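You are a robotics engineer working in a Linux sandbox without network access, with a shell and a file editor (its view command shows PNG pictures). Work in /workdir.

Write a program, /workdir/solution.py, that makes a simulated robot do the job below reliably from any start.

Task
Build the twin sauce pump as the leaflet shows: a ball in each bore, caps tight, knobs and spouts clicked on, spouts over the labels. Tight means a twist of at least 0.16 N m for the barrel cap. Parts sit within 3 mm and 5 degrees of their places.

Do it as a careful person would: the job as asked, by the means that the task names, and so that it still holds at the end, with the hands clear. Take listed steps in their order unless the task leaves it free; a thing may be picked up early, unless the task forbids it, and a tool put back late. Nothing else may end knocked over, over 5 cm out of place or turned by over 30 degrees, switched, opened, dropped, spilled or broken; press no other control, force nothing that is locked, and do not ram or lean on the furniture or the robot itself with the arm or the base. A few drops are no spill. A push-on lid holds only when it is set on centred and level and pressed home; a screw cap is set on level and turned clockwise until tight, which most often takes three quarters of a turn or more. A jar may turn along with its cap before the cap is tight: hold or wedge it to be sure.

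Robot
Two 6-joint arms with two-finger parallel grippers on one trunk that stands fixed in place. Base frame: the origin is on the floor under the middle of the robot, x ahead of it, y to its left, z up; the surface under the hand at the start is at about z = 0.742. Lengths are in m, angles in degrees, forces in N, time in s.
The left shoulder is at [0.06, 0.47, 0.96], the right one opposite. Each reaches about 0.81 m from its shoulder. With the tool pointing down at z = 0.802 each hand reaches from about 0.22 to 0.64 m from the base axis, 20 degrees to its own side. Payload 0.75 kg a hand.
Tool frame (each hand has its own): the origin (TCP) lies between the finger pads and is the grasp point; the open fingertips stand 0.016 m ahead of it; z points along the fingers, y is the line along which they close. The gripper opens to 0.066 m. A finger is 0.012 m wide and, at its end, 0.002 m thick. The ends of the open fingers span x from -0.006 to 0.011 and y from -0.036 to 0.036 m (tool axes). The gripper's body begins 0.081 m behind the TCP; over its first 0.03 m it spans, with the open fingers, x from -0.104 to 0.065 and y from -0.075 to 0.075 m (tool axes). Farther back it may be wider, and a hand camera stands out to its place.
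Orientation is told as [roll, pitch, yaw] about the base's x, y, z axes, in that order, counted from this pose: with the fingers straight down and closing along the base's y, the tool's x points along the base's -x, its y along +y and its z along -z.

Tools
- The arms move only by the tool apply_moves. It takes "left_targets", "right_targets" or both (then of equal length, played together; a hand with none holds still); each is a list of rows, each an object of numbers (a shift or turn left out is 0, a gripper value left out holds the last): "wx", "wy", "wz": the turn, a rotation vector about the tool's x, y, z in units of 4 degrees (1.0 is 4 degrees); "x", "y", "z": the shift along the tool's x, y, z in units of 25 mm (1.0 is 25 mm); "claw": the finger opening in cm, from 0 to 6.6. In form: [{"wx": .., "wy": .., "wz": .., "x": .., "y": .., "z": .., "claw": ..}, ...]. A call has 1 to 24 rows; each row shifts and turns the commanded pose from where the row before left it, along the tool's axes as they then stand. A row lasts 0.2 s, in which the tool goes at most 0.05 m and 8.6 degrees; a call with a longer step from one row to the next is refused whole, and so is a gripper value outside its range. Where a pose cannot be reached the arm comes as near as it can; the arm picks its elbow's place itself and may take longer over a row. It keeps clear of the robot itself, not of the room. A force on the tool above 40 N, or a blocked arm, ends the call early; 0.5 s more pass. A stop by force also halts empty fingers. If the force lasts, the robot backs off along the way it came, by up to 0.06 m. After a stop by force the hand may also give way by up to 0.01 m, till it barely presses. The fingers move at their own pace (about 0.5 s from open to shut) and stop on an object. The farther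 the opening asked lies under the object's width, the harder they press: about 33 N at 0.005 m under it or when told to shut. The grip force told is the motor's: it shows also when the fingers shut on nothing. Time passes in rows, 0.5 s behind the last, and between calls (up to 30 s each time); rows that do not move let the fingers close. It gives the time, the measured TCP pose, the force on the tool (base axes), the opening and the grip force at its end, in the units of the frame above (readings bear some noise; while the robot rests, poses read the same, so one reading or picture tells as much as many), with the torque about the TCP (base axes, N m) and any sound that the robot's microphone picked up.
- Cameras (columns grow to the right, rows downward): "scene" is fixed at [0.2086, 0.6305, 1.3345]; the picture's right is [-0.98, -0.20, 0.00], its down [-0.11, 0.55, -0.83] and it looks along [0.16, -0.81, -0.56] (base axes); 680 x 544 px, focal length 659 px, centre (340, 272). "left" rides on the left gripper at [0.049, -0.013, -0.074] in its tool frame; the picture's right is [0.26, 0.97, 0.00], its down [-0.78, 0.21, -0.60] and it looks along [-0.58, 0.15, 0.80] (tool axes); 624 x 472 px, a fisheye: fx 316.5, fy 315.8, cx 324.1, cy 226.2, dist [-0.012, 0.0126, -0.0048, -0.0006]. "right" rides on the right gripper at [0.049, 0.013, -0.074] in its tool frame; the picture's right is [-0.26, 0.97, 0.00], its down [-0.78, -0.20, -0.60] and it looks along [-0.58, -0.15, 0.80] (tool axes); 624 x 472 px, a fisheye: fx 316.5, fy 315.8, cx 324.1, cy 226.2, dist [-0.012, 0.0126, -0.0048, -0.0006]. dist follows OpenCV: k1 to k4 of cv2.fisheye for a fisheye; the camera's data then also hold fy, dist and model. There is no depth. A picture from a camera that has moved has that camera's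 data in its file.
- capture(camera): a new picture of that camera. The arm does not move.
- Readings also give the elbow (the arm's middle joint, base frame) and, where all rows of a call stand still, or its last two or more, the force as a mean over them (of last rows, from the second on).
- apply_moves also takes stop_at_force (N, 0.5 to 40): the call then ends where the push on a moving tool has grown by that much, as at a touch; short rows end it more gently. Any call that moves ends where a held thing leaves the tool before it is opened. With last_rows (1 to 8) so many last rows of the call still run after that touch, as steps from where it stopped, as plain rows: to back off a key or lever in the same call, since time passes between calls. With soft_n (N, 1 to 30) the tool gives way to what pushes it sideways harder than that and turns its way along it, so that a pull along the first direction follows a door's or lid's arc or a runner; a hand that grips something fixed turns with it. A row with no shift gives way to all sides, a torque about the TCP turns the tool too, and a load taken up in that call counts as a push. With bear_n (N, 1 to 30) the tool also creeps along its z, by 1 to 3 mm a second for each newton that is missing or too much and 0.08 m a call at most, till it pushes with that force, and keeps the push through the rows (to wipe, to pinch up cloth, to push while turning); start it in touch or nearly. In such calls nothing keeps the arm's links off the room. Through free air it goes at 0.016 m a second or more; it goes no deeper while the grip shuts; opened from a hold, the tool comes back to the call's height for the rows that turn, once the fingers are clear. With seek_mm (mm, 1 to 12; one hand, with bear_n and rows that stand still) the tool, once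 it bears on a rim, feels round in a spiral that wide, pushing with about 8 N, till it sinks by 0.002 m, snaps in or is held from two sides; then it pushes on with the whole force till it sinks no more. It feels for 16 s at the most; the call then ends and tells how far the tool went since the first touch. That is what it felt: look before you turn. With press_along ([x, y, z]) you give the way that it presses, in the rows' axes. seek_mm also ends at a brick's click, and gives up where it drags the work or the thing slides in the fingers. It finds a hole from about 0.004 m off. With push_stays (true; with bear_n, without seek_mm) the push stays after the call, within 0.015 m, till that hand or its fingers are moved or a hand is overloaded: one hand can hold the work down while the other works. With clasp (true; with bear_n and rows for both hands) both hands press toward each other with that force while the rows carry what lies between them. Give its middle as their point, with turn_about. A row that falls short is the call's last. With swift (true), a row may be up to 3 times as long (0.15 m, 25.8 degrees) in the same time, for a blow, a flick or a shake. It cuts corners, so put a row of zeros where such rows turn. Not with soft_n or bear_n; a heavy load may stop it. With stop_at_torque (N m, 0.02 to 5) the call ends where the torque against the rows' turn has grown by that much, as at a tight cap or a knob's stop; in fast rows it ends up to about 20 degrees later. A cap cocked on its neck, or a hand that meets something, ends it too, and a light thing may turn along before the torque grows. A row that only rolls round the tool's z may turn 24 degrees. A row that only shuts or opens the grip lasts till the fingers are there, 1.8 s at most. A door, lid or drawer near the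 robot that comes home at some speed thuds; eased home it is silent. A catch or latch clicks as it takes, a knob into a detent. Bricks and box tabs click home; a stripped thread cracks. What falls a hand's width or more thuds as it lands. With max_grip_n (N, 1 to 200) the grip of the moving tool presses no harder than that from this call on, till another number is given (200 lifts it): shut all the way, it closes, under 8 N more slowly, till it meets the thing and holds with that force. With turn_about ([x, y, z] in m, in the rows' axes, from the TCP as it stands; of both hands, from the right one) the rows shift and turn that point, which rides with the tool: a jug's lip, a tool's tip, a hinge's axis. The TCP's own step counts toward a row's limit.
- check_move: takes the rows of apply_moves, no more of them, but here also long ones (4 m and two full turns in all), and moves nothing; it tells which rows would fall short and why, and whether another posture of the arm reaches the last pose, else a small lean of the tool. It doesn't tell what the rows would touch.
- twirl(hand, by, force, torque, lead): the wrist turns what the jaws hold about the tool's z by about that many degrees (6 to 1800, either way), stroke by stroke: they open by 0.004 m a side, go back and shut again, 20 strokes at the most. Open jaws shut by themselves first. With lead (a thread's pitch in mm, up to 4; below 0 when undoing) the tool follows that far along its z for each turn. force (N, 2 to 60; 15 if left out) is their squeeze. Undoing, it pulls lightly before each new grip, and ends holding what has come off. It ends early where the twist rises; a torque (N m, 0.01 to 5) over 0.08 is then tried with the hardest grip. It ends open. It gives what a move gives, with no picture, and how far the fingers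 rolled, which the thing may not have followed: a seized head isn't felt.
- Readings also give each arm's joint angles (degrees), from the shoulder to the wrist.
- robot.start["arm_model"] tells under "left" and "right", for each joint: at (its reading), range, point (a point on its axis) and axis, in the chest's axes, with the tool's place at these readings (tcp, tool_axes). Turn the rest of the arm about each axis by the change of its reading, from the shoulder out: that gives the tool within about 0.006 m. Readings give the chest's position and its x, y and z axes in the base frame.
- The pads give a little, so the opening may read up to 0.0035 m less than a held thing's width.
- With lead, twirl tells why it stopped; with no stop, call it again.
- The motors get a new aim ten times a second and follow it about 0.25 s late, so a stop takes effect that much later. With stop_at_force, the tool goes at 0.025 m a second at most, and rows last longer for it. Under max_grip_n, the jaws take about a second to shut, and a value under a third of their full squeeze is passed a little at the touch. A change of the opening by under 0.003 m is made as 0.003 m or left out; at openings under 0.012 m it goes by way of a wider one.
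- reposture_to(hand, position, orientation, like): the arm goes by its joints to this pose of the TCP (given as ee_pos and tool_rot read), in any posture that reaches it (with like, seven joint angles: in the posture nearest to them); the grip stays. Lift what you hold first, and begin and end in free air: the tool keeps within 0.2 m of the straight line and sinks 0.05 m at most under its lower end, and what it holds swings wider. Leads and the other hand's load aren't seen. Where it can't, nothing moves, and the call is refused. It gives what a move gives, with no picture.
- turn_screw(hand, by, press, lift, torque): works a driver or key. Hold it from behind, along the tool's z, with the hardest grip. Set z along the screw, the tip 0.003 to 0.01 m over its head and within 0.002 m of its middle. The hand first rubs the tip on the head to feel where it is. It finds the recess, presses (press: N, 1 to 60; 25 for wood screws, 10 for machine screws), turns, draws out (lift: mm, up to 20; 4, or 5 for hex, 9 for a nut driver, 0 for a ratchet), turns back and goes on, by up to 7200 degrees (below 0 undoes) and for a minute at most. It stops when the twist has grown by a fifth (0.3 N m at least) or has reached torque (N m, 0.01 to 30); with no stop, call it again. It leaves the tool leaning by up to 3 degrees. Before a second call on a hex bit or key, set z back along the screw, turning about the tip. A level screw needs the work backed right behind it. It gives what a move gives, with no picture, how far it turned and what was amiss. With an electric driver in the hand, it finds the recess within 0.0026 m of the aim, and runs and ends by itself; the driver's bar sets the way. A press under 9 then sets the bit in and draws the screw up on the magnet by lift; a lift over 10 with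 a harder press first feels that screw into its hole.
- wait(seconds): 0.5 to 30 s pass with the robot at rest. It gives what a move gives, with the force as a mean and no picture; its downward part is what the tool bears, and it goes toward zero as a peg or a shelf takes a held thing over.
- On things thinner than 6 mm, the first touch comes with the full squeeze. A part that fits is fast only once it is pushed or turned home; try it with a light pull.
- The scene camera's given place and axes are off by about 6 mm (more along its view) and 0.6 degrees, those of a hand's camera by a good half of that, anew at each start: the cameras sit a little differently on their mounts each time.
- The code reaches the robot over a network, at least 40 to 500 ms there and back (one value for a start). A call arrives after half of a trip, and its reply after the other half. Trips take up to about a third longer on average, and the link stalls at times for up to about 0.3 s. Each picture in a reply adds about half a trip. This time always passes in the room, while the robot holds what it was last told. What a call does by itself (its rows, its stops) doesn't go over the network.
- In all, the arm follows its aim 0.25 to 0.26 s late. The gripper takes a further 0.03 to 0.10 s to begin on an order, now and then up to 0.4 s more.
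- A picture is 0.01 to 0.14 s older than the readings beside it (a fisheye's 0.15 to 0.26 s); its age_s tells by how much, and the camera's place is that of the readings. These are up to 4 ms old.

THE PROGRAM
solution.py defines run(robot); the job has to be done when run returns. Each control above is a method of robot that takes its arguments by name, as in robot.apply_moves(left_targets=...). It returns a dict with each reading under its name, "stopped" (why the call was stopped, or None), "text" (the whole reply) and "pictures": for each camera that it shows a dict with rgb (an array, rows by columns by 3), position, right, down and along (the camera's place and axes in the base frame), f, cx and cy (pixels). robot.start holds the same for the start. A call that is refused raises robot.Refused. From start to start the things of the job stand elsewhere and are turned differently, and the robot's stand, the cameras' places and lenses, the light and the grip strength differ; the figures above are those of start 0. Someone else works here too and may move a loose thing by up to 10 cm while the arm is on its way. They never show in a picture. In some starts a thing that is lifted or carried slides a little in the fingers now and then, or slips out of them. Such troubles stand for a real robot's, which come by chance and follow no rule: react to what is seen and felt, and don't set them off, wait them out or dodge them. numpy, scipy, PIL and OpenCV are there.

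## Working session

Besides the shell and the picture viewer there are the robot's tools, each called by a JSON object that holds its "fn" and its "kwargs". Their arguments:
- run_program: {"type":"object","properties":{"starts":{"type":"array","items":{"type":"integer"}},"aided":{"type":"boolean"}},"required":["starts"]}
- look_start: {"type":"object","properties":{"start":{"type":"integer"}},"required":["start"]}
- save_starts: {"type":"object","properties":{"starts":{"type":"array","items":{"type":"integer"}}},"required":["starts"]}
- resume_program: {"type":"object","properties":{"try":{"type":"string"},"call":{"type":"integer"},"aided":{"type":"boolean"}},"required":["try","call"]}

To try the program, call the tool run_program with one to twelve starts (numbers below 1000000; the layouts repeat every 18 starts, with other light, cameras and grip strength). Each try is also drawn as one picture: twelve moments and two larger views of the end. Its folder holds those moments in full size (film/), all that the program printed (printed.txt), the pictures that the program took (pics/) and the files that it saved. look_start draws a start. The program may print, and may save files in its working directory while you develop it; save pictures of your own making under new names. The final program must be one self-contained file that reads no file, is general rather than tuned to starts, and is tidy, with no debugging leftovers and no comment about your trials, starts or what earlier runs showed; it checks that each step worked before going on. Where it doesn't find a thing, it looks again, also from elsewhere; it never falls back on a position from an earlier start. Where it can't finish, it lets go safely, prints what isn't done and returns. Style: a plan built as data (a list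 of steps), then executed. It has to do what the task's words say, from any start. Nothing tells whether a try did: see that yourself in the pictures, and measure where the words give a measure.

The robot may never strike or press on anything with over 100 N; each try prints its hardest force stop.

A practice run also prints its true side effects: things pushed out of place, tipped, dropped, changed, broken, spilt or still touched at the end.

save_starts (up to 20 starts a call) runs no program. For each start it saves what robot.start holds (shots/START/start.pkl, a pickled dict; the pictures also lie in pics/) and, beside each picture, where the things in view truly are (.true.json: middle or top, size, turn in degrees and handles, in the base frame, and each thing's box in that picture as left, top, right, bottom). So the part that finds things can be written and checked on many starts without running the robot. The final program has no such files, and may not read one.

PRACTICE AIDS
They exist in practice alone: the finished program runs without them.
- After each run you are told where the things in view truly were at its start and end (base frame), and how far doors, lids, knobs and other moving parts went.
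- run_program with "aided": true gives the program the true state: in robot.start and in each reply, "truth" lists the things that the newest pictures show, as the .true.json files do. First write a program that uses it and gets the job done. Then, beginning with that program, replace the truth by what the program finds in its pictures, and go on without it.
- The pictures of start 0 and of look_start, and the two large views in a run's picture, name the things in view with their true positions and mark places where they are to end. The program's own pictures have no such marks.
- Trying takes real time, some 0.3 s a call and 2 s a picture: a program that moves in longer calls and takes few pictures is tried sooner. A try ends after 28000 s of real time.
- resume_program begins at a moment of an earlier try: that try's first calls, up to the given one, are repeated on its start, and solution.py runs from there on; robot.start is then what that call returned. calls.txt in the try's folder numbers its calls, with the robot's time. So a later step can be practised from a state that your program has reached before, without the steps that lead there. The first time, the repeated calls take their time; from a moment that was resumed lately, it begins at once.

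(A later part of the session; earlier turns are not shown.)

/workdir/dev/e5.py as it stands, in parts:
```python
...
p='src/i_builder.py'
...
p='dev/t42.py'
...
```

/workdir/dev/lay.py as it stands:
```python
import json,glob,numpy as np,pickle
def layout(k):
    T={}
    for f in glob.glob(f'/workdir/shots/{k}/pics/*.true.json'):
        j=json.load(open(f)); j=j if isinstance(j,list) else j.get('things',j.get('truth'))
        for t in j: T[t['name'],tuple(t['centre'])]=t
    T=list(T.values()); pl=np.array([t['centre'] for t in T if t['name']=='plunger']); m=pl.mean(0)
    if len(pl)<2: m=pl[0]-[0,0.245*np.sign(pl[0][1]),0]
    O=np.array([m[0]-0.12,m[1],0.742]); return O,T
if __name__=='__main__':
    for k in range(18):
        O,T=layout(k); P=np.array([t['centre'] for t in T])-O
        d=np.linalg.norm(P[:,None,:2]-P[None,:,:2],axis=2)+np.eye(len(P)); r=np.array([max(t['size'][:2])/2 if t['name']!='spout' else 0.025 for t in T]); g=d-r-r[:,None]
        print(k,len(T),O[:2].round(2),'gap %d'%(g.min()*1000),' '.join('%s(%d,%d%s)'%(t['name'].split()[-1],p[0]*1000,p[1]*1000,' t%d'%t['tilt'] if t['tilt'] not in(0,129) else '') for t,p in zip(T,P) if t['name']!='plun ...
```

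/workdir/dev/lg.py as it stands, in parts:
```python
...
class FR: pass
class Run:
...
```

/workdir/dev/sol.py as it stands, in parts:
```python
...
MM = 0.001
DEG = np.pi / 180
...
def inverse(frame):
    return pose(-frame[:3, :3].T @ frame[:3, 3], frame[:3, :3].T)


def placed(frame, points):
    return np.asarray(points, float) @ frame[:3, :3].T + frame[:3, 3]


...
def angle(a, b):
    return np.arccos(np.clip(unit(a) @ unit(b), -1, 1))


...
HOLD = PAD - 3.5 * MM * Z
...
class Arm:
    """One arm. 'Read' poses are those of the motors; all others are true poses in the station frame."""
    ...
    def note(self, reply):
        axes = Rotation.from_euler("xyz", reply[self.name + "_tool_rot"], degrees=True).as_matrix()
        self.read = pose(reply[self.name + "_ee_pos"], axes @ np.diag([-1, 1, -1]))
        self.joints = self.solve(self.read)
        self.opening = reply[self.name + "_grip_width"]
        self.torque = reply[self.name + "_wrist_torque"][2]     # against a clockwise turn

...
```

{"fn": "run_program", "kwargs": {"starts": [113,200,205,207,210,214,216], "aided": true}}

```text
start 113: the program ran to its end; ended at 1643 s after 1110 calls; force stops 0; side effects: none; picture: runs/042_start113/film.png
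truly, at the start (base frame, m): valve ball middle [0.668, 0.284, 0.749], turned 135.0 degrees; valve ball middle [0.342, 0.221, 0.749], turned 5.0 degrees; plunger middle [0.62, 0.305, 0.815], turned 90.0 degrees; return spring middle [0.413, 0.178, 0.76], turned -53.0 degrees; portion collar middle [0.61, 0.063, 0.748], turned 45.0 degrees; valve ball middle [0.533, 0.223, 0.749], turned 157.0 degrees; valve ball middle [0.328, -0.046, 0.749], turned -49.0 degrees; plunger middle [0.62, -0.185, 0.815], turned 90.0 degrees; return spring middle [0.368, -0.251, 0.759], turned 170.0 degrees; portion collar middle [0.469, -0.164, 0.748], turned -108.0 degrees; barrel cap middle [0.647, 0.142, 0.75], turned -178.0 degrees; plunger knob middle [0.4, -0.047, 0.754], turned -22.0 degrees; spout middle [0.317, 0.088, 0.753], turned 175.0 degrees; barrel cap middle [0.338, -0.101, 0.75], turned -2.0 degrees; plunger knob middle [0.385, 0.081, 0.754], turned 174.0 degrees; spout middle [0.486, 0.287, 0.754], turned -1.0 degrees
truly, at the end (base frame, m): plunger middle [0.557, 0.106, 0.833], turned 52.0 degrees; return spring middle [0.557, 0.107, 0.851], turned -15.0 degrees; portion collar middle [0.557, 0.106, 0.875], turned -10.0 degrees; return spring middle [0.539, 0.007, 0.851], turned -60.0 degrees; portion collar middle [0.539, 0.009, 0.875], turned 7.0 degrees; barrel cap middle [0.557, 0.106, 0.825], turned 158.0 degrees; plunger knob middle [0.54, 0.008, 0.897], turned -27.0 degrees; spout middle [0.48, 0.018, 0.802], turned -100.0 degrees; barrel cap middle [0.54, 0.008, 0.825], turned 19.0 degrees; plunger knob middle [0.557, 0.106, 0.897], turned -167.0 degrees; spout middle [0.497, 0.117, 0.802], turned -100.0 degrees; juice beaker middle [0.385, -0.388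, 0.778], turned 90.0 degrees; juice beaker middle [0.385, -0.308, 0.778], turned 90.0 degrees; juice beaker middle [0.465, -0.388, 0.778], turned 90.0 degrees; juice beaker middle [0.465, -0.308, 0.778], turned 90.0 degrees; juice beaker middle [0.545, -0.388, 0.778], turned 90.0 degrees
The pump is built.
calls 1110 pics 122 t 1643 cpu 95 real 2214

start 200: the program ran to its end; ended at 1646 s after 1081 calls; force stops 0; side effects: none; picture: runs/042_start200/film.png
truly, at the start (base frame, m): valve ball middle [0.383, 0.358, 0.749], turned -102.0 degrees; valve ball middle [0.321, 0.172, 0.749], turned -111.0 degrees; plunger middle [0.52, 0.305, 0.815], turned 90.0 degrees; return spring middle [0.531, 0.004, 0.76], turned -128.0 degrees; portion collar middle [0.338, -0.078, 0.748], turned 122.0 degrees; valve ball middle [0.356, -0.069, 0.749], turned 75.0 degrees; valve ball middle [0.281, -0.184, 0.749], turned 179.0 degrees; plunger middle [0.52, -0.185, 0.815], turned 90.0 degrees; return spring middle [0.503, 0.061, 0.76], turned -19.0 degrees; portion collar middle [0.449, -0.07, 0.748], turned 79.0 degrees; barrel cap middle [0.605, 0.315, 0.75], turned 7.0 degrees; plunger knob middle [0.308, 0.099, 0.754], turned -172.0 degrees; spout middle [0.248, 0.176, 0.754], turned 90.0 degrees; barrel cap middle [0.312, 0.267, 0.75], turned 138.0 degrees; plunger knob middle [0.285, 0.024, 0.754], turned 154.0 degrees; spout middle [0.252, -0.053, 0.754], turned 36.0 degrees
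truly, at the end (base frame, m): return spring middle [0.423, 0.014, 0.851], turned -132.0 degrees; portion collar middle [0.421, 0.114, 0.875], turned 138.0 degrees; plunger middle [0.423, 0.014, 0.833], turned 119.0 degrees; return spring middle [0.42, 0.115, 0.851], turned 14.0 degrees; portion collar middle [0.423, 0.014, 0.875], turned 96.0 degrees; barrel cap middle [0.42, 0.115, 0.825], turned -109.0 degrees; plunger knob middle [0.42, 0.114, 0.897], turned -61.0 degrees; spout middle [0.359, 0.113, 0.802], turned -88.0 degrees; barrel cap middle [0.423, 0.015, 0.825], turned -26.0 degrees; plunger knob middle [0.423, 0.014, 0.897], turned 140.0 degrees; spout middle [0.362, 0.013, 0.802], turned -88.0 degrees; juice beaker middle [0.285, -0.388, 0.778], turned 90.0 degrees; juice beaker middle [0.365, -0.388, 0.778], turned 90.0 degrees; juice beaker middle [0.285, -0.308, 0.778], turned 90.0 degrees; juice beaker middle [0.365, -0.308, 0.778], turned 90.0 degrees; juice beaker middle [0.445, -0.388, 0.778], turned 90.0 degrees
   HEARD 323 thud ['click_on', 'insert', 'hover', 'go']
   DROP spout go [-19.1 198.2 115.4] call 324
Trouble with 'click on the spout at x = -21, y = -50 mm': dropped
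   at step 6 call 324 shot 56 ('click_on', 'insert', 'hover', 'go')
   DROP spring rise [131.1 -57.6  36.7] call 885
Trouble with 'put on the spring at x = 25, y = -50 mm': dropped
   at step 13 call 885 shot 108 ('set_on', 'insert', 'fetch', 'carry_out', 'take', 'rise')
The pump is built.
calls 1081 pics 134 t 1646 cpu 98 real 2063

start 205: the program ran to its end; ended at 1485 s after 866 calls; force stops 0; side effects: none; picture: runs/042_start205/film.png
truly, at the start (base frame, m): valve ball middle [0.399, 0.032, 0.749], turned -77.0 degrees; valve ball middle [0.585, -0.029, 0.749], turned 1.0 degrees; plunger middle [0.57, 0.155, 0.815], turned 90.0 degrees; return spring middle [0.51, 0.049, 0.76], turned -25.0 degrees; portion collar middle [0.423, 0.19, 0.748], turned -5.0 degrees; valve ball middle [0.617, -0.075, 0.749], turned -162.0 degrees; valve ball middle [0.32, -0.301, 0.749], turned 137.0 degrees; plunger middle [0.57, -0.335, 0.815], turned 90.0 degrees; return spring middle [0.403, -0.231, 0.76], turned 117.0 degrees; portion collar middle [0.287, -0.111, 0.748], turned 96.0 degrees; barrel cap middle [0.332, 0.067, 0.75], turned -175.0 degrees; plunger knob middle [0.341, -0.163, 0.754], turned -124.0 degrees; spout middle [0.263, 0.026, 0.752], turned -6.0 degrees; barrel cap middle [0.685, -0.384, 0.75], turned -122.0 degrees; plunger knob middle [0.449, -0.298, 0.754], turned -140.0 degrees; spout middle [0.557, -0.144, 0.754], turned 104.0 degrees
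truly, at the end (base frame, m): plunger middle [0.615, 0.184, 0.766], turned 145.0 degrees; return spring middle [0.51, 0.049, 0.76], turned -25.0 degrees; portion collar middle [0.423, 0.19, 0.748], turned -5.0 degrees; plunger middle [0.475, -0.04, 0.833], turned 119.0 degrees; return spring middle [0.403, -0.231, 0.76], turned 117.0 degrees; portion collar middle [0.287, -0.111, 0.748], turned 96.0 degrees; barrel cap middle [0.332, 0.067, 0.75], turned -175.0 degrees; plunger knob middle [0.341, -0.163, 0.754], turned -124.0 degrees; spout middle [0.414, -0.04, 0.802], turned -90.0 degrees; barrel cap middle [0.685, -0.384, 0.75], turned -122.0 degrees; plunger knob middle [0.449, -0.298, 0.754], turned -140.0 degrees; spout middle [0.414, -0.14, 0.802], turned -90.0 degrees; juice beaker middle [0.335, -0.458, 0.778], turned 90.0 degrees; juice beaker middle [0.335, -0.538, 0.778], turned 90.0 degrees; juice beaker middle [0.415, -0.458, 0.778], turned 90.0 degrees; juice beaker middle [0.415, -0.538, 0.778], turned 90.0 degrees
pped
   at step 2 call 211 shot 55 ('set_on', 'insert', 'fetch', 'carry_out', 'take', 'rise')
   DROP spout rise [-146.8  266.7   37.6] call 359
Trouble with 'click on the spout at x = -21, y = 50 mm': dropped
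   at step 5 call 359 shot 74 ('click_on', 'insert', 'fetch', 'carry_out', 'take', 'rise')
   DROP spout rise [-150.4  248.7   50.4] call 393
Trouble with 'click on the spout at x = -21, y = 50 mm': dropped
   at step 5 call 393 shot 81 ('click_on', 'insert', 'fetch', 'carry_out', 'take', 'rise')
   DROP spout rise [ -93.9 -194.5   56.8] call 556
Trouble with 'click on the spout at x = -21, y = -50 mm': dropped
   at step 6 call 556 shot 100 ('click_on', 'insert', 'fetch', 'carry_out', 'take', 'rise')
   DROP plunger rise [116.6 245.4  54.2] call 656
Trouble with 'put in the plunger at x = 25, y = 50 mm': dropped
   at step 8 call 656 shot 118 ('set_on', 'insert', 'fetch', 'carry_out', 'take', 'rise')
Trouble with 'put in the plunger at x = 25, y = -50 mm': the jaws miss the plunger
   at step 9 call 745 shot 139 ('set_on', 'insert', 'fetch', 'carry_out', 'take', 'grasp', 'shut', 'jaws')
Trouble with 'put in the plunger at x = 25, y = -50 mm': the jaws miss the plunger
   at step 9 call 762 shot 141 ('set_on', 'insert', 'fetch', 'carry_out', 'take', 'grasp', 'shut', 'jaws')
Trouble with 'put in the plunger at x = 25, y = -50 mm': the jaws miss the plunger
   at step 9 call 778 shot 143 ('set_on', 'insert', 'fetch', 'carry_out', 'take', 'grasp', 'shut', 'jaws')
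Trouble with 'put in the plunger at x = 25, y = -50 mm': the jaws miss the plunger
   at step 9 call 805 shot 148 ('set_on', 'insert', 'fetch', 'carry_out', 'take', 'grasp', 'shut', 'jaws')
Trouble with 'put in the plunger at x = 25, y = -50 mm': the jaws miss the plunger
   at step 9 call 844 shot 157 ('set_on', 'insert', 'fetch', 'carry_out', 'take', 'grasp', 'shut', 'jaws')
Trouble with 'put in the plunger at x = 25, y = -50 mm': the jaws miss the plunger
   at step 9 call 861 shot 159 ('set_on', 'insert', 'fetch', 'carry_out', 'take', 'grasp', 'shut', 'jaws')
Not done: put in the plunger at x = 25, y = -50 mm; screw on the red cap at x = 25, y = 50 mm; screw on the yellow cap at x = 25, y = -50 mm; put on the spring at x = 25, y = 50 mm; put on the spring at x = 25, y = -50 mm; put on the red collar at x = 25, y = 50 mm; put on the yellow collar at x = 25, y = -50 mm; click on the knob at x = 25, y = 50 mm; click on the knob at x = 25, y = -50 mm
calls 866 pics 160 t 1485 cpu 239 real 1548

start 207: the program ran to its end; ended at 2206 s after 1322 calls; force stops 0; side effects: none; picture: runs/042_start207/film.png
truly, at the start (base frame, m): valve ball middle [0.268, 0.403, 0.749], turned -36.0 degrees; valve ball middle [0.407, 0.308, 0.749], turned 68.0 degrees; plunger middle [0.52, 0.355, 0.815], turned 90.0 degrees; return spring middle [0.44, 0.397, 0.76], turned -36.0 degrees; portion collar middle [0.361, 0.322, 0.748], turned -176.0 degrees; valve ball middle [0.235, 0.06, 0.749], turned -125.0 degrees; valve ball middle [0.27, 0.058, 0.749], turned 75.0 degrees; plunger middle [0.52, -0.135, 0.815], turned 90.0 degrees; return spring middle [0.555, 0.024, 0.76], turned -122.0 degrees; portion collar middle [0.264, 0.109, 0.748], turned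 -21.0 degrees; barrel cap middle [0.52, 0.162, 0.75], turned -118.0 degrees; plunger knob middle [0.386, -0.035, 0.754], turned -28.0 degrees; spout middle [0.284, 0.334, 0.754], turned -105.0 degrees; barrel cap middle [0.29, 0.23, 0.75], turned -92.0 degrees; plunger knob middle [0.318, -0.115, 0.754], turned -68.0 degrees; spout middle [0.276, -0.017, 0.754], turned 89.0 degrees
truly, at the end (base frame, m): plunger middle [0.422, 0.163, 0.833], turned 61.0 degrees; return spring middle [0.422, 0.162, 0.851], turned -67.0 degrees; portion collar middle [0.361, 0.322, 0.748], turned -176.0 degrees; plunger middle [0.423, 0.062, 0.833], turned 118.0 degrees; return spring middle [0.541, 0.109, 0.751], turned -156.0 degrees; portion collar middle [0.264, 0.109, 0.748], turned -21.0 degrees; barrel cap middle [0.422, 0.163, 0.825], turned -118.0 degrees; plunger knob middle [0.386, -0.035, 0.754], turned -28.0 degrees; spout middle [0.361, 0.162, 0.802], turned -90.0 degrees; barrel cap middle [0.423, 0.063, 0.825], turned 147.0 degrees; plunger knob middle [0.318, -0.115, 0.754], turned -68.0 degrees; spout middle [0.362, 0.062, 0.802], turned -90.0 degrees; juice beaker middle [0.285, -0.338, 0.778], turned 90.0 degrees; juice beaker middle [0.365, -0.338, 0.778], turned 90.0 degrees; juice beaker middle [0.285, -0.258, 0.778], turned 90.0 degrees; beaker basket middle [0.395, -0.51, 0.772], turned -90.0 degrees
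   DROP spout rise [-130.2  206.1   73.4] call 311
Trouble with 'click on the spout at x = -21, y = 50 mm': dropped
   at step 5 call 311 shot 66 ('click_on', 'insert', 'fetch', 'carry_out', 'take', 'rise')
   DROP spout rise [-104.5 -140.3   40.7] call 426
Trouble with 'click on the spout at x = -21, y = -50 mm': dropped
   at step 6 call 426 shot 81 ('click_on', 'insert', 'fetch', 'carry_out', 'take', 'rise')
   DROP spout rise [-106.1 -154.9   39. ] call 461
Trouble with 'click on the spout at x = -21, y = -50 mm': dropped
   at step 6 call 461 shot 88 ('click_on', 'insert', 'fetch', 'carry_out', 'take', 'rise')
   HEARD 781 thud ['screw_on', 'insert', 'hover', 'go']
   DROP yellow cap go [-94.3  99.1 180.3] call 782
Trouble with 'screw on the yellow cap at x = 25, y = -50 mm': dropped
   at step 11 call 782 shot 118 ('screw_on', 'insert', 'hover', 'go')
   DROP yellow cap rise [-81.  258.5  39.6] call 844
Trouble with 'screw on the yellow cap at x = 25, y = -50 mm': dropped
   at step 11 call 844 shot 128 ('screw_on', 'insert', 'fetch', 'carry_out', 'take', 'rise')
Trouble with 'put on the spring at x = 25, y = -50 mm': the left arm was stopped: stopped in row 6 (left hand): the held thing left the tool; the commanded pose is now the measured one
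   at step 13 call 1191 shot 163 ('set_on', 'insert', 'fetch', 'carry_out', 'take', 'rise')
Trouble with 'put on the spring at x = 25, y = -50 mm': the jaws miss the spring
   at step 13 call 1219 shot 170 ('set_on', 'insert', 'fetch', 'carry_out', 'take', 'grasp', 'shut', 'jaws')
Trouble with 'put on the spring at x = 25, y = -50 mm': a spring is not to be found
   at step 13 call 1265 shot 189 ('set_on', 'insert', 'fetch', 'carry_out', 'take', 'seek', 'peer')
Trouble with 'put on the spring at x = 25, y = -50 mm': a spring is not to be found
   at step 13 call 1312 shot 209 ('set_on', 'insert', 'fetch', 'seek', 'peer')
Trouble with 'put on the spring at x = 25, y = -50 mm': it is no use to look for the spring again
   at step 13 call 1315 shot 210 ('recover', 'review_pump', 'peer')
Trouble with 'put on the spring at x = 25, y = -50 mm': it is no use to look for the spring again
   at step 13 call 1318 shot 211 ('recover', 'review_pump', 'peer')
Not done: put on the spring at x = 25, y = -50 mm; put on the red collar at x = 25, y = 50 mm; put on the yellow collar at x = 25, y = -50 mm; click on the knob at x = 25, y = 50 mm; click on the knob at x = 25, y = -50 mm
calls 1322 pics 212 t 2206 cpu 172 real 2503

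start 210: the program ran to its end; ended at 2070 s after 1266 calls; force stops 0; side effects: none; picture: runs/042_start210/film.png
truly, at the start (base frame, m): valve ball middle [0.525, -0.014, 0.749], turned -156.0 degrees; valve ball middle [0.321, 0.15, 0.749], turned -17.0 degrees; plunger middle [0.57, 0.355, 0.815], turned 90.0 degrees; return spring middle [0.439, -0.018, 0.76], turned -93.0 degrees; portion collar middle [0.44, 0.29, 0.748], turned -160.0 degrees; valve ball middle [0.291, -0.017, 0.749], turned 19.0 degrees; valve ball middle [0.252, -0.001, 0.747], turned 138.0 degrees; plunger middle [0.57, -0.135, 0.815], turned 90.0 degrees; return spring middle [0.482, -0.141, 0.76], turned -27.0 degrees; portion collar middle [0.534, -0.191, 0.748], turned -62.0 degrees; barrel cap middle [0.305, 0.065, 0.75], turned 111.0 degrees; plunger knob middle [0.367, 0.343, 0.754], turned 176.0 degrees; spout middle [0.343, 0.278, 0.754], turned 118.0 degrees; barrel cap middle [0.338, -0.136, 0.75], turned 77.0 degrees; plunger knob middle [0.472, -0.194, 0.754], turned -154.0 degrees; spout middle [0.367, -0.045, 0.754], turned -64.0 degrees
truly, at the end (base frame, m): plunger middle [0.473, 0.162, 0.833], turned 74.0 degrees; return spring middle [0.473, 0.161, 0.851], turned -101.0 degrees; portion collar middle [0.473, 0.162, 0.875], turned -161.0 degrees; plunger middle [0.473, 0.062, 0.833], turned 102.0 degrees; return spring middle [0.473, 0.061, 0.851], turned 77.0 degrees; portion collar middle [0.473, 0.061, 0.875], turned 34.0 degrees; barrel cap middle [0.474, 0.162, 0.825], turned 140.0 degrees; plunger knob middle [0.473, 0.162, 0.897], turned 161.0 degrees; spout middle [0.413, 0.162, 0.802], turned -90.0 degrees; barrel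 cap middle [0.473, 0.062, 0.825], turned 77.0 degrees; plunger knob middle [0.473, 0.062, 0.897], turned -26.0 degrees; spout middle [0.412, 0.062, 0.802], turned -90.0 degrees; juice beaker middle [0.335, -0.338, 0.778], turned 90.0 degrees; juice beaker middle [0.335, -0.258, 0.778], turned 90.0 degrees; juice beaker middle [0.415, -0.258, 0.778], turned 90.0 degrees; beaker basket middle [0.445, -0.51, 0.772], turned -90.0 degrees
Trouble with 'put in the ball at x = -21, y = -50 mm': something is in the right hand's way
   at step 4 call 167 shot 40 ('set_on', 'insert', 'slide_on', 'approach', 'lower')
   DROP ball rise [  57.4 -134.3   33.4] call 206
Trouble with 'put in the ball at x = -21, y = -50 mm': dropped
   at step 4 call 206 shot 43 ('set_on', 'insert', 'fetch', 'carry_out', 'take', 'rise')
   DROP spout rise [-82.5 162.9  41.4] call 269
Trouble with 'click on the spout at x = -21, y = 50 mm': dropped
   at step 5 call 269 shot 53 ('click_on', 'insert', 'fetch', 'carry_out', 'take', 'rise')
   DROP spout rise [-137.5 -143.1   51.3] call 431
Trouble with 'click on the spout at x = -21, y = -50 mm': dropped
   at step 6 call 431 shot 72 ('click_on', 'insert', 'fetch', 'carry_out', 'take', 'rise')
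   DROP spout rise [-151.7  -97.4   77.8] call 465
Trouble with 'click on the spout at x = -21, y = -50 mm': dropped
   at step 6 call 465 shot 79 ('click_on', 'insert', 'fetch', 'carry_out', 'take', 'rise')
   DROP spring rise [  -9.3 -129.3   49.8] call 995
Trouble with 'put on the spring at x = 25, y = 50 mm': dropped
   at step 12 call 995 shot 123 ('set_on', 'insert', 'fetch', 'carry_out', 'take', 'rise')
   DROP knob rise [  24.4 -305.    51.3] call 1208
Trouble with 'click on the knob at x = 25, y = -50 mm': dropped
   at step 17 call 1208 shot 150 ('click_on', 'insert', 'fetch', 'carry_out', 'take', 'rise')
The pump is built.
calls 1266 pics 161 t 2070 cpu 123 real 2456

start 214: the program ran to its end; ended at 1802 s after 1125 calls; force stops 0; side effects: none; picture: runs/042_start214/film.png
truly, at the start (base frame, m): valve ball middle [0.312, 0.206, 0.749], turned 10.0 degrees; valve ball middle [0.516, -0.086, 0.749], turned -26.0 degrees; plunger middle [0.52, 0.255, 0.815], turned 90.0 degrees; return spring middle [0.31, 0.271, 0.76], turned 23.0 degrees; portion collar middle [0.261, 0.284, 0.748], turned 18.0 degrees; valve ball middle [0.452, -0.157, 0.749], turned 11.0 degrees; valve ball middle [0.499, 0.098, 0.749], turned -71.0 degrees; plunger middle [0.52, -0.235, 0.815], turned 90.0 degrees; return spring middle [0.255, -0.274, 0.76], turned -83.0 degrees; portion collar middle [0.378, -0.126, 0.748], turned -119.0 degrees; barrel cap middle [0.292, -0.026, 0.75], turned -109.0 degrees; plunger knob middle [0.307, 0.093, 0.754], turned 99.0 degrees; spout middle [0.231, 0.047, 0.753], turned 154.0 degrees; barrel cap middle [0.321, -0.191, 0.75], turned -16.0 degrees; plunger knob middle [0.412, -0.246, 0.754], turned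 39.0 degrees; spout middle [0.248, -0.133, 0.754], turned -45.0 degrees
truly, at the end (base frame, m): plunger middle [0.419, 0.062, 0.833], turned 60.0 degrees; return spring middle [0.42, 0.063, 0.851], turned 9.0 degrees; portion collar middle [0.419, 0.062, 0.875], turned -113.0 degrees; plunger middle [0.421, -0.037, 0.833], turned 107.0 degrees; return spring middle [0.421, -0.039, 0.851], turned 143.0 degrees; portion collar middle [0.421, -0.038, 0.875], turned -169.0 degrees; barrel cap middle [0.419, 0.062, 0.825], turned -108.0 degrees; plunger knob middle [0.419, 0.062, 0.897], turned 100.0 degrees; spout middle [0.358, 0.061, 0.802], turned -89.0 degrees; barrel cap middle [0.421, -0.038, 0.825], turned -15.0 degrees; plunger knob middle [0.421, -0.037, 0.897], turned 101.0 degrees; spout middle [0.36, -0.039, 0.802], turned -89.0 degrees; juice beaker middle [0.285, -0.438, 0.778], turned 90.0 degrees; juice beaker middle [0.285, -0.358, 0.778], turned 90.0 degrees; juice beaker middle [0.365, -0.438, 0.778], turned 90.0 degrees; juice beaker middle [0.365, -0.358, 0.778], turned 90.0 degrees
   DROP ball rise [115.4 -96.1  29.1] call 162
Trouble with 'put in the ball at x = -21, y = -50 mm': dropped
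   at step 4 call 162 shot 40 ('set_on', 'insert', 'fetch', 'carry_out', 'take', 'rise')
   DROP spout go [-61.1 150.2  71.2] call 225
Trouble with 'click on the spout at x = -21, y = 50 mm': dropped
   at step 5 call 225 shot 51 ('click_on', 'insert', 'fetch', 'put_down', 'hover', 'go')
   DROP spout rise [-122.9 -124.3   38.8] call 364
Trouble with 'click on the spout at x = -21, y = -50 mm': dropped
   at step 6 call 364 shot 68 ('click_on', 'insert', 'fetch', 'carry_out', 'take', 'rise')
   DROP spring rise [-141.9 -283.9   25. ] call 861
Trouble with 'put on the spring at x = 25, y = -50 mm': dropped
   at step 13 call 861 shot 109 ('set_on', 'insert', 'fetch', 'carry_out', 'take', 'rise')
   DROP red collar rise [-136.3  273.2   25.3] call 931
Trouble with 'put on the red collar at x = 25, y = 50 mm': dropped
   at step 14 call 931 shot 121 ('set_on', 'insert', 'fetch', 'carry_out', 'take', 'rise')
   DROP knob rise [-92.   83.2  22.2] call 1027
Trouble with 'click on the knob at x = 25, y = 50 mm': dropped
   at step 16 call 1027 shot 136 ('click_on', 'insert', 'fetch', 'carry_out', 'take', 'rise')
The pump is built.
calls 1125 pics 156 t 1802 cpu 118 real 2190

start 216: the program ran to its end; ended at 1776 s after 1154 calls; force stops 0; side effects: none; picture: runs/042_start216/film.png
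truly, at the start (base frame, m): valve ball middle [0.321, 0.178, 0.749], turned -19.0 degrees; valve ball middle [0.617, -0.178, 0.749], turned 89.0 degrees; plunger middle [0.57, 0.155, 0.815], turned 90.0 degrees; return spring middle [0.398, 0.113, 0.76], turned 58.0 degrees; portion collar middle [0.298, -0.031, 0.748], turned 19.0 degrees; valve ball middle [0.508, 0.088, 0.749], turned 154.0 degrees; valve ball middle [0.343, -0.026, 0.749], turned 22.0 degrees; plunger middle [0.57, -0.335, 0.815], turned 90.0 degrees; return spring middle [0.609, -0.267, 0.76], turned 130.0 degrees; portion collar middle [0.47, -0.239, 0.748], turned 120.0 degrees; barrel cap middle [0.561, -0.053, 0.75], turned 80.0 degrees; plunger knob middle [0.338, -0.14, 0.754], turned -64.0 degrees; spout middle [0.339, 0.094, 0.754], turned -85.0 degrees; barrel cap middle [0.415, -0.348, 0.75], turned -5.0 degrees; plunger knob middle [0.348, -0.232, 0.754], turned 13.0 degrees; spout middle [0.293, -0.215, 0.754], turned 5.0 degrees
truly, at the end (base frame, m): return spring middle [0.466, -0.044, 0.851], turned -58.0 degrees; portion collar middle [0.467, -0.043, 0.875], turned 7.0 degrees; plunger middle [0.469, -0.143, 0.833], turned 107.0 degrees; return spring middle [0.471, -0.142, 0.851], turned 161.0 degrees; portion collar middle [0.469, -0.143, 0.875], turned 106.0 degrees; barrel cap middle [0.467, -0.043, 0.825], turned 62.0 degrees; plunger knob middle [0.339, -0.138, 0.754], turned -62.0 degrees; spout middle [0.406, -0.045, 0.802], turned -88.0 degrees; barrel cap middle [0.469, -0.143, 0.825], turned -19.0 degrees; plunger knob middle [0.467, -0.043, 0.897], turned -3.0 degrees; spout middle [0.409, -0.145, 0.802], turned -88.0 degrees; juice beaker middle [0.335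, -0.458, 0.778], turned 90.0 degrees; juice beaker middle [0.335, -0.538, 0.778], turned 90.0 degrees; juice beaker middle [0.415, -0.458, 0.778], turned 90.0 degrees; juice beaker middle [0.415, -0.538, 0.778], turned 90.0 degrees; juice beaker middle [0.495, -0.458, 0.778], turned 90.0 degrees
   DROP ball rise [-108.    63.9   44.8] call 164
Trouble with 'put in the ball at x = -21, y = -50 mm': dropped
   at step 4 call 164 shot 40 ('set_on', 'insert', 'fetch', 'carry_out', 'take', 'rise')
   DROP spout rise [-168.5 -143.1   65.5] call 296
Trouble with 'click on the spout at x = -21, y = -50 mm': dropped
   at step 6 call 296 shot 57 ('click_on', 'insert', 'fetch', 'carry_out', 'take', 'rise')
   DROP yellow cap rise [ -35.3 -257.8   46.2] call 661
Trouble with 'screw on the yellow cap at x = 25, y = -50 mm': dropped
   at step 11 call 661 shot 91 ('screw_on', 'insert', 'fetch', 'carry_out', 'take', 'rise')
   DROP spring rise [-51.4 203.7  34.3] call 835
Trouble with 'put on the spring at x = 25, y = 50 mm': dropped
   at step 12 call 835 shot 106 ('set_on', 'insert', 'fetch', 'carry_out', 'take', 'rise')
   DROP spring rise [-50.7 204.4  53.3] call 869
Trouble with 'put on the spring at x = 25, y = 50 mm': dropped
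   at step 12 call 869 shot 113 ('set_on', 'insert', 'fetch', 'carry_out', 'take', 'rise')
   DROP knob rise [-111.2  -48.8   24.5] call 1035
Trouble with 'click on the knob at x = 25, y = 50 mm': dropped
   at step 16 call 1035 shot 136 ('click_on', 'insert', 'fetch', 'carry_out', 'take', 'rise')
Trouble with 'click on the knob at x = 25, y = -50 mm': no hand gets at the knob
   at step 17 call 1133 shot 166 ('click_on', 'insert', 'fetch', 'carry_out', 'take', 'seek', 'peer')
Trouble with 'click on the knob at x = 25, y = -50 mm': no hand gets at the knob
   at step 17 call 1138 shot 167 ('recover', 'review_pump', 'peer')
Trouble with 'click on the knob at x = 25, y = -50 mm': no hand gets at the knob
   at step 17 call 1141 shot 168 ('recover', 'review_pump', 'peer')
Trouble with 'click on the knob at x = 25, y = -50 mm': no hand gets at the knob
   at step 17 call 1144 shot 169 ('recover', 'review_pump', 'peer')
Trouble with 'click on the knob at x = 25, y = -50 mm': no hand gets at the knob
   at step 17 call 1147 shot 170 ('recover', 'review_pump', 'peer')
Trouble with 'click on the knob at x = 25, y = -50 mm': no hand gets at the knob
   at step 17 call 1150 shot 171 ('recover', 'review_pump', 'peer')
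Not done: click on the knob at x = 25, y = -50 mm
calls 1154 pics 172 t 1776 cpu 114 real 2164
```

```bash
cd /workdir/dev; cat lg.py; cat s3.py; python3 s3.py 042_start207 1176 1196
```

```text
from sol import *
import pickle,glob,ut,time
np.set_printoptions(precision=1,suppress=True,linewidth=220)
class FR: pass
class Run:
    def __init__(s,name):
        s.dir=sorted(glob.glob(f'/workdir/runs/{name}*' if name[-1]!='/' else f'/workdir/runs/{name[:-1]}'))[0]; s.L=pickle.load(open(s.dir+'/log.pkl','rb'))
        s.files=sorted([f for f in glob.glob(s.dir+'/pics/*.png')],key=lambda f:int(f.split('/')[-1].split('_')[0]))
        s.files=s.files[len(s.files)-sum(c[0]=='capture' for c in s.L['calls']):]
        s.looks=s.L['looks']; s.calls=s.L['calls']; s.notes=s.L['notes']
    def arm(s,h):
        r=FR(); r.start=s.L.get('start0',s.L['start']); a=Arm(r,h)
        for n,x,k in s.notes:
            if x[0]=='errors' and x[1]==h: a.errors=x[2]
        return a
    def pic(s,l): return {**l['cam'],'rgb':cv2.imread(s.files[l['shot']-1])[:,:,::-1].copy()}
    def view(s,l,arm=None):
        if arm is None: return View(s.pic(l),l['tool'],l['mount'],l['opening'],l['joints'])
        return View(s.pic(l),arm.tool_at(l['joints']),arm.mount(),l['opening'],l['joints'])
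def bgr(v,g=0.75): return np.ascontiguousarray((255*(v.rgb[:,:,::-1]/255.)**g).astype(np.uint8))
def crop(v,centre,half,out=400,shapes=(),g=0.75):
    c=v.project(centre); s=out/2/(half*316/np.linalg.norm(centre-v.eye))
    M=np.array([[s,0,out/2-s*c[0]],[0,s,out/2-s*c[1]]]); im=cv2.warpAffine(bgr(v,g),M,(out,out),flags=cv2.INTER_CUBIC)
    for sh,fr in shapes:
        p,_=sh.outline(placed(inverse(fr),v.eye)); px=v.project(placed(fr,p)); ok=v.shows(px)
        for q,o in zip(px*s+M[:,2],ok): cv2.circle(im,(int(round(q[0]*4)),int(round(q[1]*4))),4,(0,255,0) if o else (255,128,0),-1,cv2.LINE_AA,2)
    return im
def rows_to(frame,rows):
    out=[]
    for r in rows:
        frame=frame@nudge(np.array([r.get(k,0)*0.025 for k in 'xyz']+[r.get(k,0)*4*DEG for k in('wx','wy','wz')])); out.append(frame)
    return out
def trace(R,h):
    a=R.arm(h); aim=a.aim; out=[]
    for i,(n,kw,d) in enumerate(R.calls):
        if h+'_targets' in kw:
            fr=rows_to(aim,kw[h+'_targets']); aim=fr[-1]; a.note(d)
            out.append((i,a.solve(aim),a.joints.copy(),d,len(fr)))
            if d['stopped']: aim=a.read
    return out
def arms007(name):
    R=Run(name); E=pickle.load(open('/workdir/dev/E007.pkl','rb')); A={}
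    for h in('left','right'): A[h]=R.arm(h); A[h].errors=E[name,h]
    return R,A
def groups(name,tag):
    R,A=arms007(name); G={}
    for l in R.looks:
        if l['tag']==tag: G.setdefault(tuple(l['truth'][1]),(l['truth'][0],[]))[1].append(R.view(l,A[l['hand']]))
    return [(np.array(c),t,vs) for c,(t,vs) in G.items()]
def mosaic(vs,z=0,xr=(-0.3,0.32),yr=(-0.42,0.42),res=0.001,grid=0.05):
    xs=np.arange(xr[1],xr[0],-res); ys=np.arange(yr[1],yr[0],-res); P=np.stack(np.meshgrid(xs,ys,[z],indexing='ij'),-1)[:,:,0]
    best=np.zeros(P.shape[:2]); im=np.zeros(P.shape,np.uint8)
    for v in vs:
        px=v.project(P); d=np.linalg.norm(P-v.eye,axis=2); q=v.shows(px)*(v.eye[2]/d)**3/d
        c=cv2.remap(bgr(v),px[...,0].astype(np.float32),px[...,1].astype(np.float32),cv2.INTER_CUBIC); im[q>best]=c[q>best]; best=np.maximum(best,q)
    for x in np.arange(np.ceil(xr[0]/grid)*grid,xr[1],grid):
        for y in np.arange(np.ceil(yr[0]/grid)*grid,yr[1],grid): cv2.drawMarker(im,(int(round((yr[1]-y)/res)),int(round((xr[1]-x)/res))),(0,255,0),0,5)
        cv2.putText(im,'%d'%round(x*1000),(0,int((xr[1]-x)/res)),0,0.4,(0,255,0),1)
    for y in np.arange(np.ceil(yr[0]/grid)*grid,yr[1],grid): cv2.putText(im,'%d'%round(y*1000),(int((yr[1]-y)/res)-12,im.shape[0]-4),0,0.4,(0,255,0),1)
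    return im
KINDS_={k.name:k for k in [BALL,SPOUT,PLUNGER,SPRING,KNOB,*CAPS.values(),*COLLARS.values()]}
def station(R,label):
    d=[s for s in R.L['snaps'] if str(s['label'])==str(label)][-1]; r=FR(); r.start=d['start']; st=Station(r)
    for a,s in zip(st.arms,d['arms']): vars(a).update(s); a.sightings=[None]*9
    vars(st).update({k:v for k,v in d.get('station',{}).items() if k in('leaflet','pump')}); st.parts=[Part(**{**p,'kind':KINDS_[p['kind']]}) for p in d['parts']]; return st
import lay
SURVEYS={**{k:'010_start%d'%k for k in(0,3,5)},**{k:'027_start%d'%k for k in(1,2,4,6,7,8,9,12,13,14,15,16)}}
def survey(k):
    name=SURVEYS[k]; R=Run(name+'/'); A={h:R.arm(h) for h in('left','right')}
    vs=[R.view(l,A[l['hand']]) for l in R.looks if l['tag']=='cal']; O,T=lay.layout(k)
    return R,A,vs,[(t['name'],np.array(t['centre'])-O,t) for t in T]
# per-call trace: python3 s3.py run a b
from lg import *
import sys
R=Run(sys.argv[1]+'/'); a,b=map(int,sys.argv[2:4]); first=R.L['first']
def arm(h):
    r=FR(); r.start=R.L['start']; A=Arm(r,h); A.errors=R.L['snaps'][-1]['arms'][h=='right']['errors']
    if first: A.aim=R.L['snaps'][0]['arms'][h=='right']['aim']
    return A
A={h:arm(h) for h in('left','right')}; load={}
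for i,(n,kw,d) in enumerate(R.calls):
    c=first+i+1
    for l in R.looks:
        if l['call']==c: load[l['hand']]=l['load']
    for h in A:
        if h+'_targets' in kw:
            q=A[h]; q.aim=rows_to(q.aim,kw[h+'_targets'])[-1]; q.note(d); J=q.solve(q.aim); T=q.tool; C=q.tool_at(J)
            if d['stopped']: q.aim=q.read
            if a<=c<=b: print(c,h[0],'.'.join(d['stack'][-2:]),'r%d'%len(kw[h+'_targets']),'hold',placed(T,HOLD)/MM,'cmd-',(placed(C,HOLD)-placed(T,HOLD))/MM,'dq',(J-q.joints)/DEG,'op %.1f'%(q.opening/MM),'F',np.array(d[h+'_ft_force']).round().astype(int),d.get('heard') or '',(d['stopped'] or '')[:60],('q',q.joints/DEG) if len(sys.argv)>4 else '')
1176 l release.rise r10 hold [ 22.6  54.2 177.4] cmd- [-0.2 -5.8 14. ] dq [-0.4 -1.4 -0.4 -0.4 -0.3  0. ] op 27.8 F [-2 -1 -7]   
1178 l take.jaws r4 hold [ 22.9  54.1 178.7] cmd- [-0.4 -5.7 12.7] dq [-0.4 -1.3 -0.4 -0.4 -0.2 -0. ] op 47.6 F [ 1 -1 -5]   
1179 l take.go r15 hold [150.7 -89.7  67.6] cmd- [-3.4 -2.9 -1.3] dq [-0.4 -0.3  1.  -0.2 -1.2 -0.2] op 47.6 F [ 6 -6  2]   
1181 l grasp.jaws r4 hold [150.9 -89.3  67.1] cmd- [-3.6 -3.3 -0.8] dq [-0.4 -0.3  0.9 -0.2 -1.1 -0.2] op 29.6 F [-3  3  1]   
1182 l grasp.approach r2 hold [155.2 -85.4  67.1] cmd- [-0.1 -5.4  5.5] dq [-0.3 -0.5  0.5 -0.2 -1.4 -0.2] op 29.6 F [-10   9   2]   
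1183 l approach.lower r3 hold [156.5 -86.6  61.7] cmd- [-3.3 -2.7 -2.9] dq [-0.4  0.   0.6  0.  -0.8 -0.5] op 29.6 F [-1  2  3]   
1184 l approach.lower r3 hold [156.  -85.7  52.7] cmd- [-3.4 -4.4 -3.7] dq [-0.4  0.4  0.1 -0.6 -0.6  0.2] op 29.6 F [ 2 -3  3]   
1185 l approach.lower r2 hold [156.4 -87.4  45.4] cmd- [-4.  -4.1 -3.2] dq [-0.4  0.3  0.2 -0.6 -0.5  0.2] op 29.6 F [-3  2  4]   
1186 l approach.lower r2 hold [155.9 -86.6  41.8] cmd- [-4.  -5.1 -3.2] dq [-0.4  0.3  0.2 -0.8 -0.8  0.4] op 29.6 F [ 0 -1  4]   
1187 l grasp.lower r3 hold [155.5 -88.7  33.3] cmd- [-3.2 -4.2 -2.6] dq [-0.4  0.3 -0.1 -0.2 -0.4 -0.4] op 29.6 F [ 1 -2  4]   
1188 l grasp.lower r3 hold [154.7 -88.2  25.1] cmd- [-0.3 -5.7  0.3] dq [-0.4  0.4 -0.6  0.2 -0.6 -0.6] op 29.6 F [-8  6  4]   
1189 l grasp.lower r2 hold [156.4 -86.   20.1] cmd- [-1.3 -7.5  1.3] dq [-0.5  0.3 -0.4 -0.6 -0.9  0.2] op 29.6 F [-12  11   4]   
1190 l shut.jaws r4 hold [157.9 -88.   20.9] cmd- [-2.8 -5.5  0.5] dq [-0.5  0.1 -0.2 -0.3 -0.2  0.1] op 17.1 F [2 0 3]   
1191 l take.rise r6 hold [156.2 -87.2  58.5] cmd- [ 2.  -7.8 19. ] dq [-0.4 -1.3 -0.5  0.1 -0.3 -0.6] op 0.0 F [ 3 -3  0]  stopped in row 6 (left hand): the held thing left the tool;  
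1192 l let_go.jaws r4 hold [156.4 -87.2  58.5] cmd- [-0.2  0.  -0. ] dq [-0.   0.  -0.1  0.1  0.1 -0.2] op 29.9 F [ 5 -3  0]   
1193 l peer.go r17 hold [-48.1  39.2 198.7] cmd- [-0.5  1.7  3.7] dq [ 0.1 -0.2 -0.5 -0.1  1.2  0. ] op 29.9 F [ 8 -9 -2]   
1195 l seek.jaws r4 hold [-48.4  39.4 198.7] cmd- [-0.2  1.5  3.7] dq [ 0.1 -0.1 -0.6 -0.1  1.2  0. ] op 66.1 F [ 7 -7 -2]   
1196 r seek.jaws r4 hold [-131.3 -533.1  275. ] cmd- [ 1.9 -0.8 -1.4] dq [ 0.7  0.4 -0.  -1.  -0.3  0.7] op 66.1 F [-3  0 -2]   
```

```bash
cd /workdir/dev; cat > s15.py <<'EOF'
# all grasps of a kind: opening after the shut and after the rise
from lg import *
import sys,os
W=float(sys.argv[1]); 
for d in sorted(sum([glob.glob('/workdir/runs/%s*/log.pkl'%r) for r in sys.argv[2:]],[])):
    name=d.split('/')[-2]; R=Run(name+'/')
    if not R.L['snaps']: continue
    A={}
    for h in('left','right'):
        r=FR(); r.start=R.L['start']; A[h]=Arm(r,h); A[h].errors=R.L['snaps'][-1]['arms'][h=='right']['errors']
    for i,(n,kw,x) in enumerate(R.calls):
        if x['stack'][-2:]==('shut','jaws') and kw.get('max_grip_n')==W:
            h='left' if 'left_targets' in kw else 'right'; a=A[h]; a.note(x); T=a.tool; y=R.calls[i+1][2]
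            l=[l for l in R.looks if l['call']<=R.L['first']+i][-1]
            nxt=[l for l in R.looks if l['call']>R.L['first']+i][0]
            ps=[(np.linalg.norm((p[:3,3]-placed(T,HOLD))[:2]),p) for k,p,b in nxt['parts'] if k=='spring' and not b]
            off=placed(inverse(T),placed(min(ps,key=lambda e:e[0])[1],22*MM*Z))-HOLD if ps else np.zeros(3)
            print(name,R.L['first']+i+1,h[0],'hold',placed(T,HOLD)/MM,'lean %.0f'%(np.sign(T[2,0])*angle(T[:3,2],-Z)/DEG),'off',off/MM,'op %.1f>%.1f'%(a.opening/MM,y[h+'_grip_width']/MM),'F %.1f>%.1f'%(x[h+'_grasp_force'],y[h+'_grasp_force']),'LOST' if y['stopped'] else '')
EOF
python3 s15.py 12 039 042
```

```text
039_start18 782 l hold [-50.8 201.   21.4] lean -34 off [-0.9  2.2  0.1] op 17.0>17.0 F 11.8>12.3 
039_start18 820 r hold [ 158.8 -176.9   23.4] lean -10 off [0.4 0.4 0.2] op 17.7>17.7 F 9.8>9.9 
039_start19 716 l hold [-19.8 145.3  21.8] lean 0 off [-0.1 -0.2 -1.1] op 17.6>17.6 F 9.6>10.0 
039_start19 750 r hold [156.  -69.4  17.7] lean -25 off [-3.1 -0.9 -2.6] op 17.9>17.9 F 9.7>10.2 
039_start20 790 l hold [102.    2.1  18.4] lean 10 off [ 1.6 -0.8 -2.7] op 17.7>17.7 F 9.9>10.1 
039_start20 825 l hold [131.1 -58.1  21.4] lean -26 off [ 0.1  0.6 -0.7] op 17.7>17.7 F 9.3>9.4 
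039_start21 695 l hold [-128.3  172.6   20.4] lean 10 off [-0.6  0.1 -1.3] op 17.5>17.5 F 10.0>9.8 
039_start21 732 r hold [  46.2 -197.6   18.1] lean 1 off [-2.2 -0.2 -2.2] op 17.5>17.5 F 9.5>9.8 
039_start22 762 l hold [  8.3 143.9  19.4] lean -10 off [-1.2  0.  -2.2] op 17.7>17.7 F 9.5>9.4 
039_start22 797 r hold [ -90.8 -221.6   19.6] lean 1 off [-1.9  0.7 -1.2] op 17.1>17.1 F 9.9>10.2 
039_start23 923 l hold [-86.5 118.7  19.5] lean -18 off [-1.2 -0.7 -1.1] op 17.6>17.6 F 10.0>10.1 
039_start23 959 r hold [-129.7 -308.6   20.7] lean -33 off [-2.2 -2.9  1. ] op 17.2>17.2 F 9.9>9.6 
039_start26 753 l hold [156.7  54.5  21. ] lean -18 off [-0.9  0.1 -1.3] op 17.3>17.3 F 12.1>11.5 
039_start26 788 l hold [111.9  20.9  21.5] lean -10 off [ 2.7 -1.  -0.9] op 17.3>17.3 F 11.4>11.8 
039_start28 859 l hold [-184.7  -90.7   18.7] lean -17 off [-1.5  0.3 -1.9] op 17.2>17.2 F 12.0>12.2 
039_start28 896 r hold [-169.3 -226.8   19.6] lean 18 off [-1.   0.  -1.8] op 17.2>17.2 F 10.9>10.1 
039_start29 854 l hold [-149.8    9.3   20.3] lean -10 off [ 1.4 -0.4 -1.9] op 17.5>17.5 F 11.4>11.0 
039_start29 901 r hold [ -17.5 -147.7   21.9] lean -18 off [-0.1 -0.1 -0.6] op 17.5>17.5 F 10.0>10.3 
039_start34 784 l hold [-88.3 262.   19.2] lean 0 off [-0.3 -0.7 -1.6] op 17.9>17.9 F 9.6>9.7 
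039_start34 820 r hold [-146.4 -284.6   20.5] lean 10 off [-0.2  0.2 -1.4] op 17.5>17.1 F 10.6>10.2 
039_start35 815 l hold [128.  -24.   21.9] lean -45 off [-0.1 -0.3 -0.2] op 17.8>17.8 F 9.7>9.4 
039_start35 852 r hold [  -1.1 -155.2   20.5] lean -18 off [ 0.1 -0.4 -1. ] op 17.8>17.8 F 9.4>9.4 
042_start113 914 l hold [-88.2 118.   21.7] lean -18 off [-0.4  0.7 -0.2] op 17.7>17.7 F 10.1>9.9 
042_start113 949 r hold [-130.9 -309.5   20.3] lean -33 off [-1.6 -1.4  0.6] op 17.3>17.3 F 11.0>10.8 
042_start200 847 l hold [102.    2.1  17.5] lean -10 off [-2.6  0.4 -3. ] op 17.7>17.7 F 9.9>10.3 
042_start200 882 r hold [133.4 -53.5  19.5] lean -33 off [0. 0. 0.] op 17.7>17.7 F 9.7>10.1 
042_start200 916 l hold [130.8 -57.   21.1] lean -26 off [-0.9 -0.5 -0.5] op 17.7>17.7 F 9.9>9.7 
042_start207 1156 l hold [ 40.5 286.6  21.4] lean -1 off [ 0.5 -0.3 -0.9] op 17.7>17.7 F 9.5>10.2 
042_start207 1190 l hold [157.9 -88.   20.9] lean -34 off [0. 0. 0.] op 17.1>0.0 F 12.5>20.0 LOST
042_start207 1219 l hold [142.7 -62.3   6.7] lean -18 off [-0.7  0.1 -1.4] op 0.0>29.9 F 12.7>0.0 
042_start210 992 l hold [ -11.6 -127.8   18.2] lean -18 off [ -71.2 -105.8   18.9] op 17.3>17.3 F 9.5>9.6 
042_start210 1025 l hold [ -10.6 -127.3   17.4] lean -19 off [-2.8 -1.2 -2.8] op 17.0>17.0 F 10.2>9.9 
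042_start210 1062 r hold [  34.3 -251.    20.6] lean -41 off [-0.3 -1.4  0.1] op 17.7>17.7 F 10.2>9.3 
042_start214 822 l hold [-90.3 261.5  20.9] lean 1 off [-0.7  0.  -1.1] op 17.7>17.7 F 10.1>10.0 
042_start214 858 r hold [-142.1 -283.9   20.9] lean 10 off [0. 0. 0.] op 17.7>17.7 F 10.8>10.8 
042_start214 892 r hold [-138.7 -283.5   20.1] lean 10 off [-0.5 -0.1 -1.7] op 17.7>17.7 F 10.2>10.4 
042_start216 832 l hold [-50.5 200.7  19.6] lean -34 off [ 185.7 -368.6 -126. ] op 17.2>17.2 F 10.4>9.4 
042_start216 866 l hold [-51.  202.3  19.9] lean -33 off [ 187.2 -371.7 -120.1] op 17.2>17.2 F 9.5>9.9 
042_start216 900 l hold [-50.  203.5  20.7] lean -33 off [-0.4  1.5  0.3] op 17.2>17.2 F 9.6>10.0 
042_start216 936 r hold [ 157.3 -176.9   22. ] lean -10 off [-0.9  0.9 -1.9] op 17.7>17.7 F 9.5>9.7 
```

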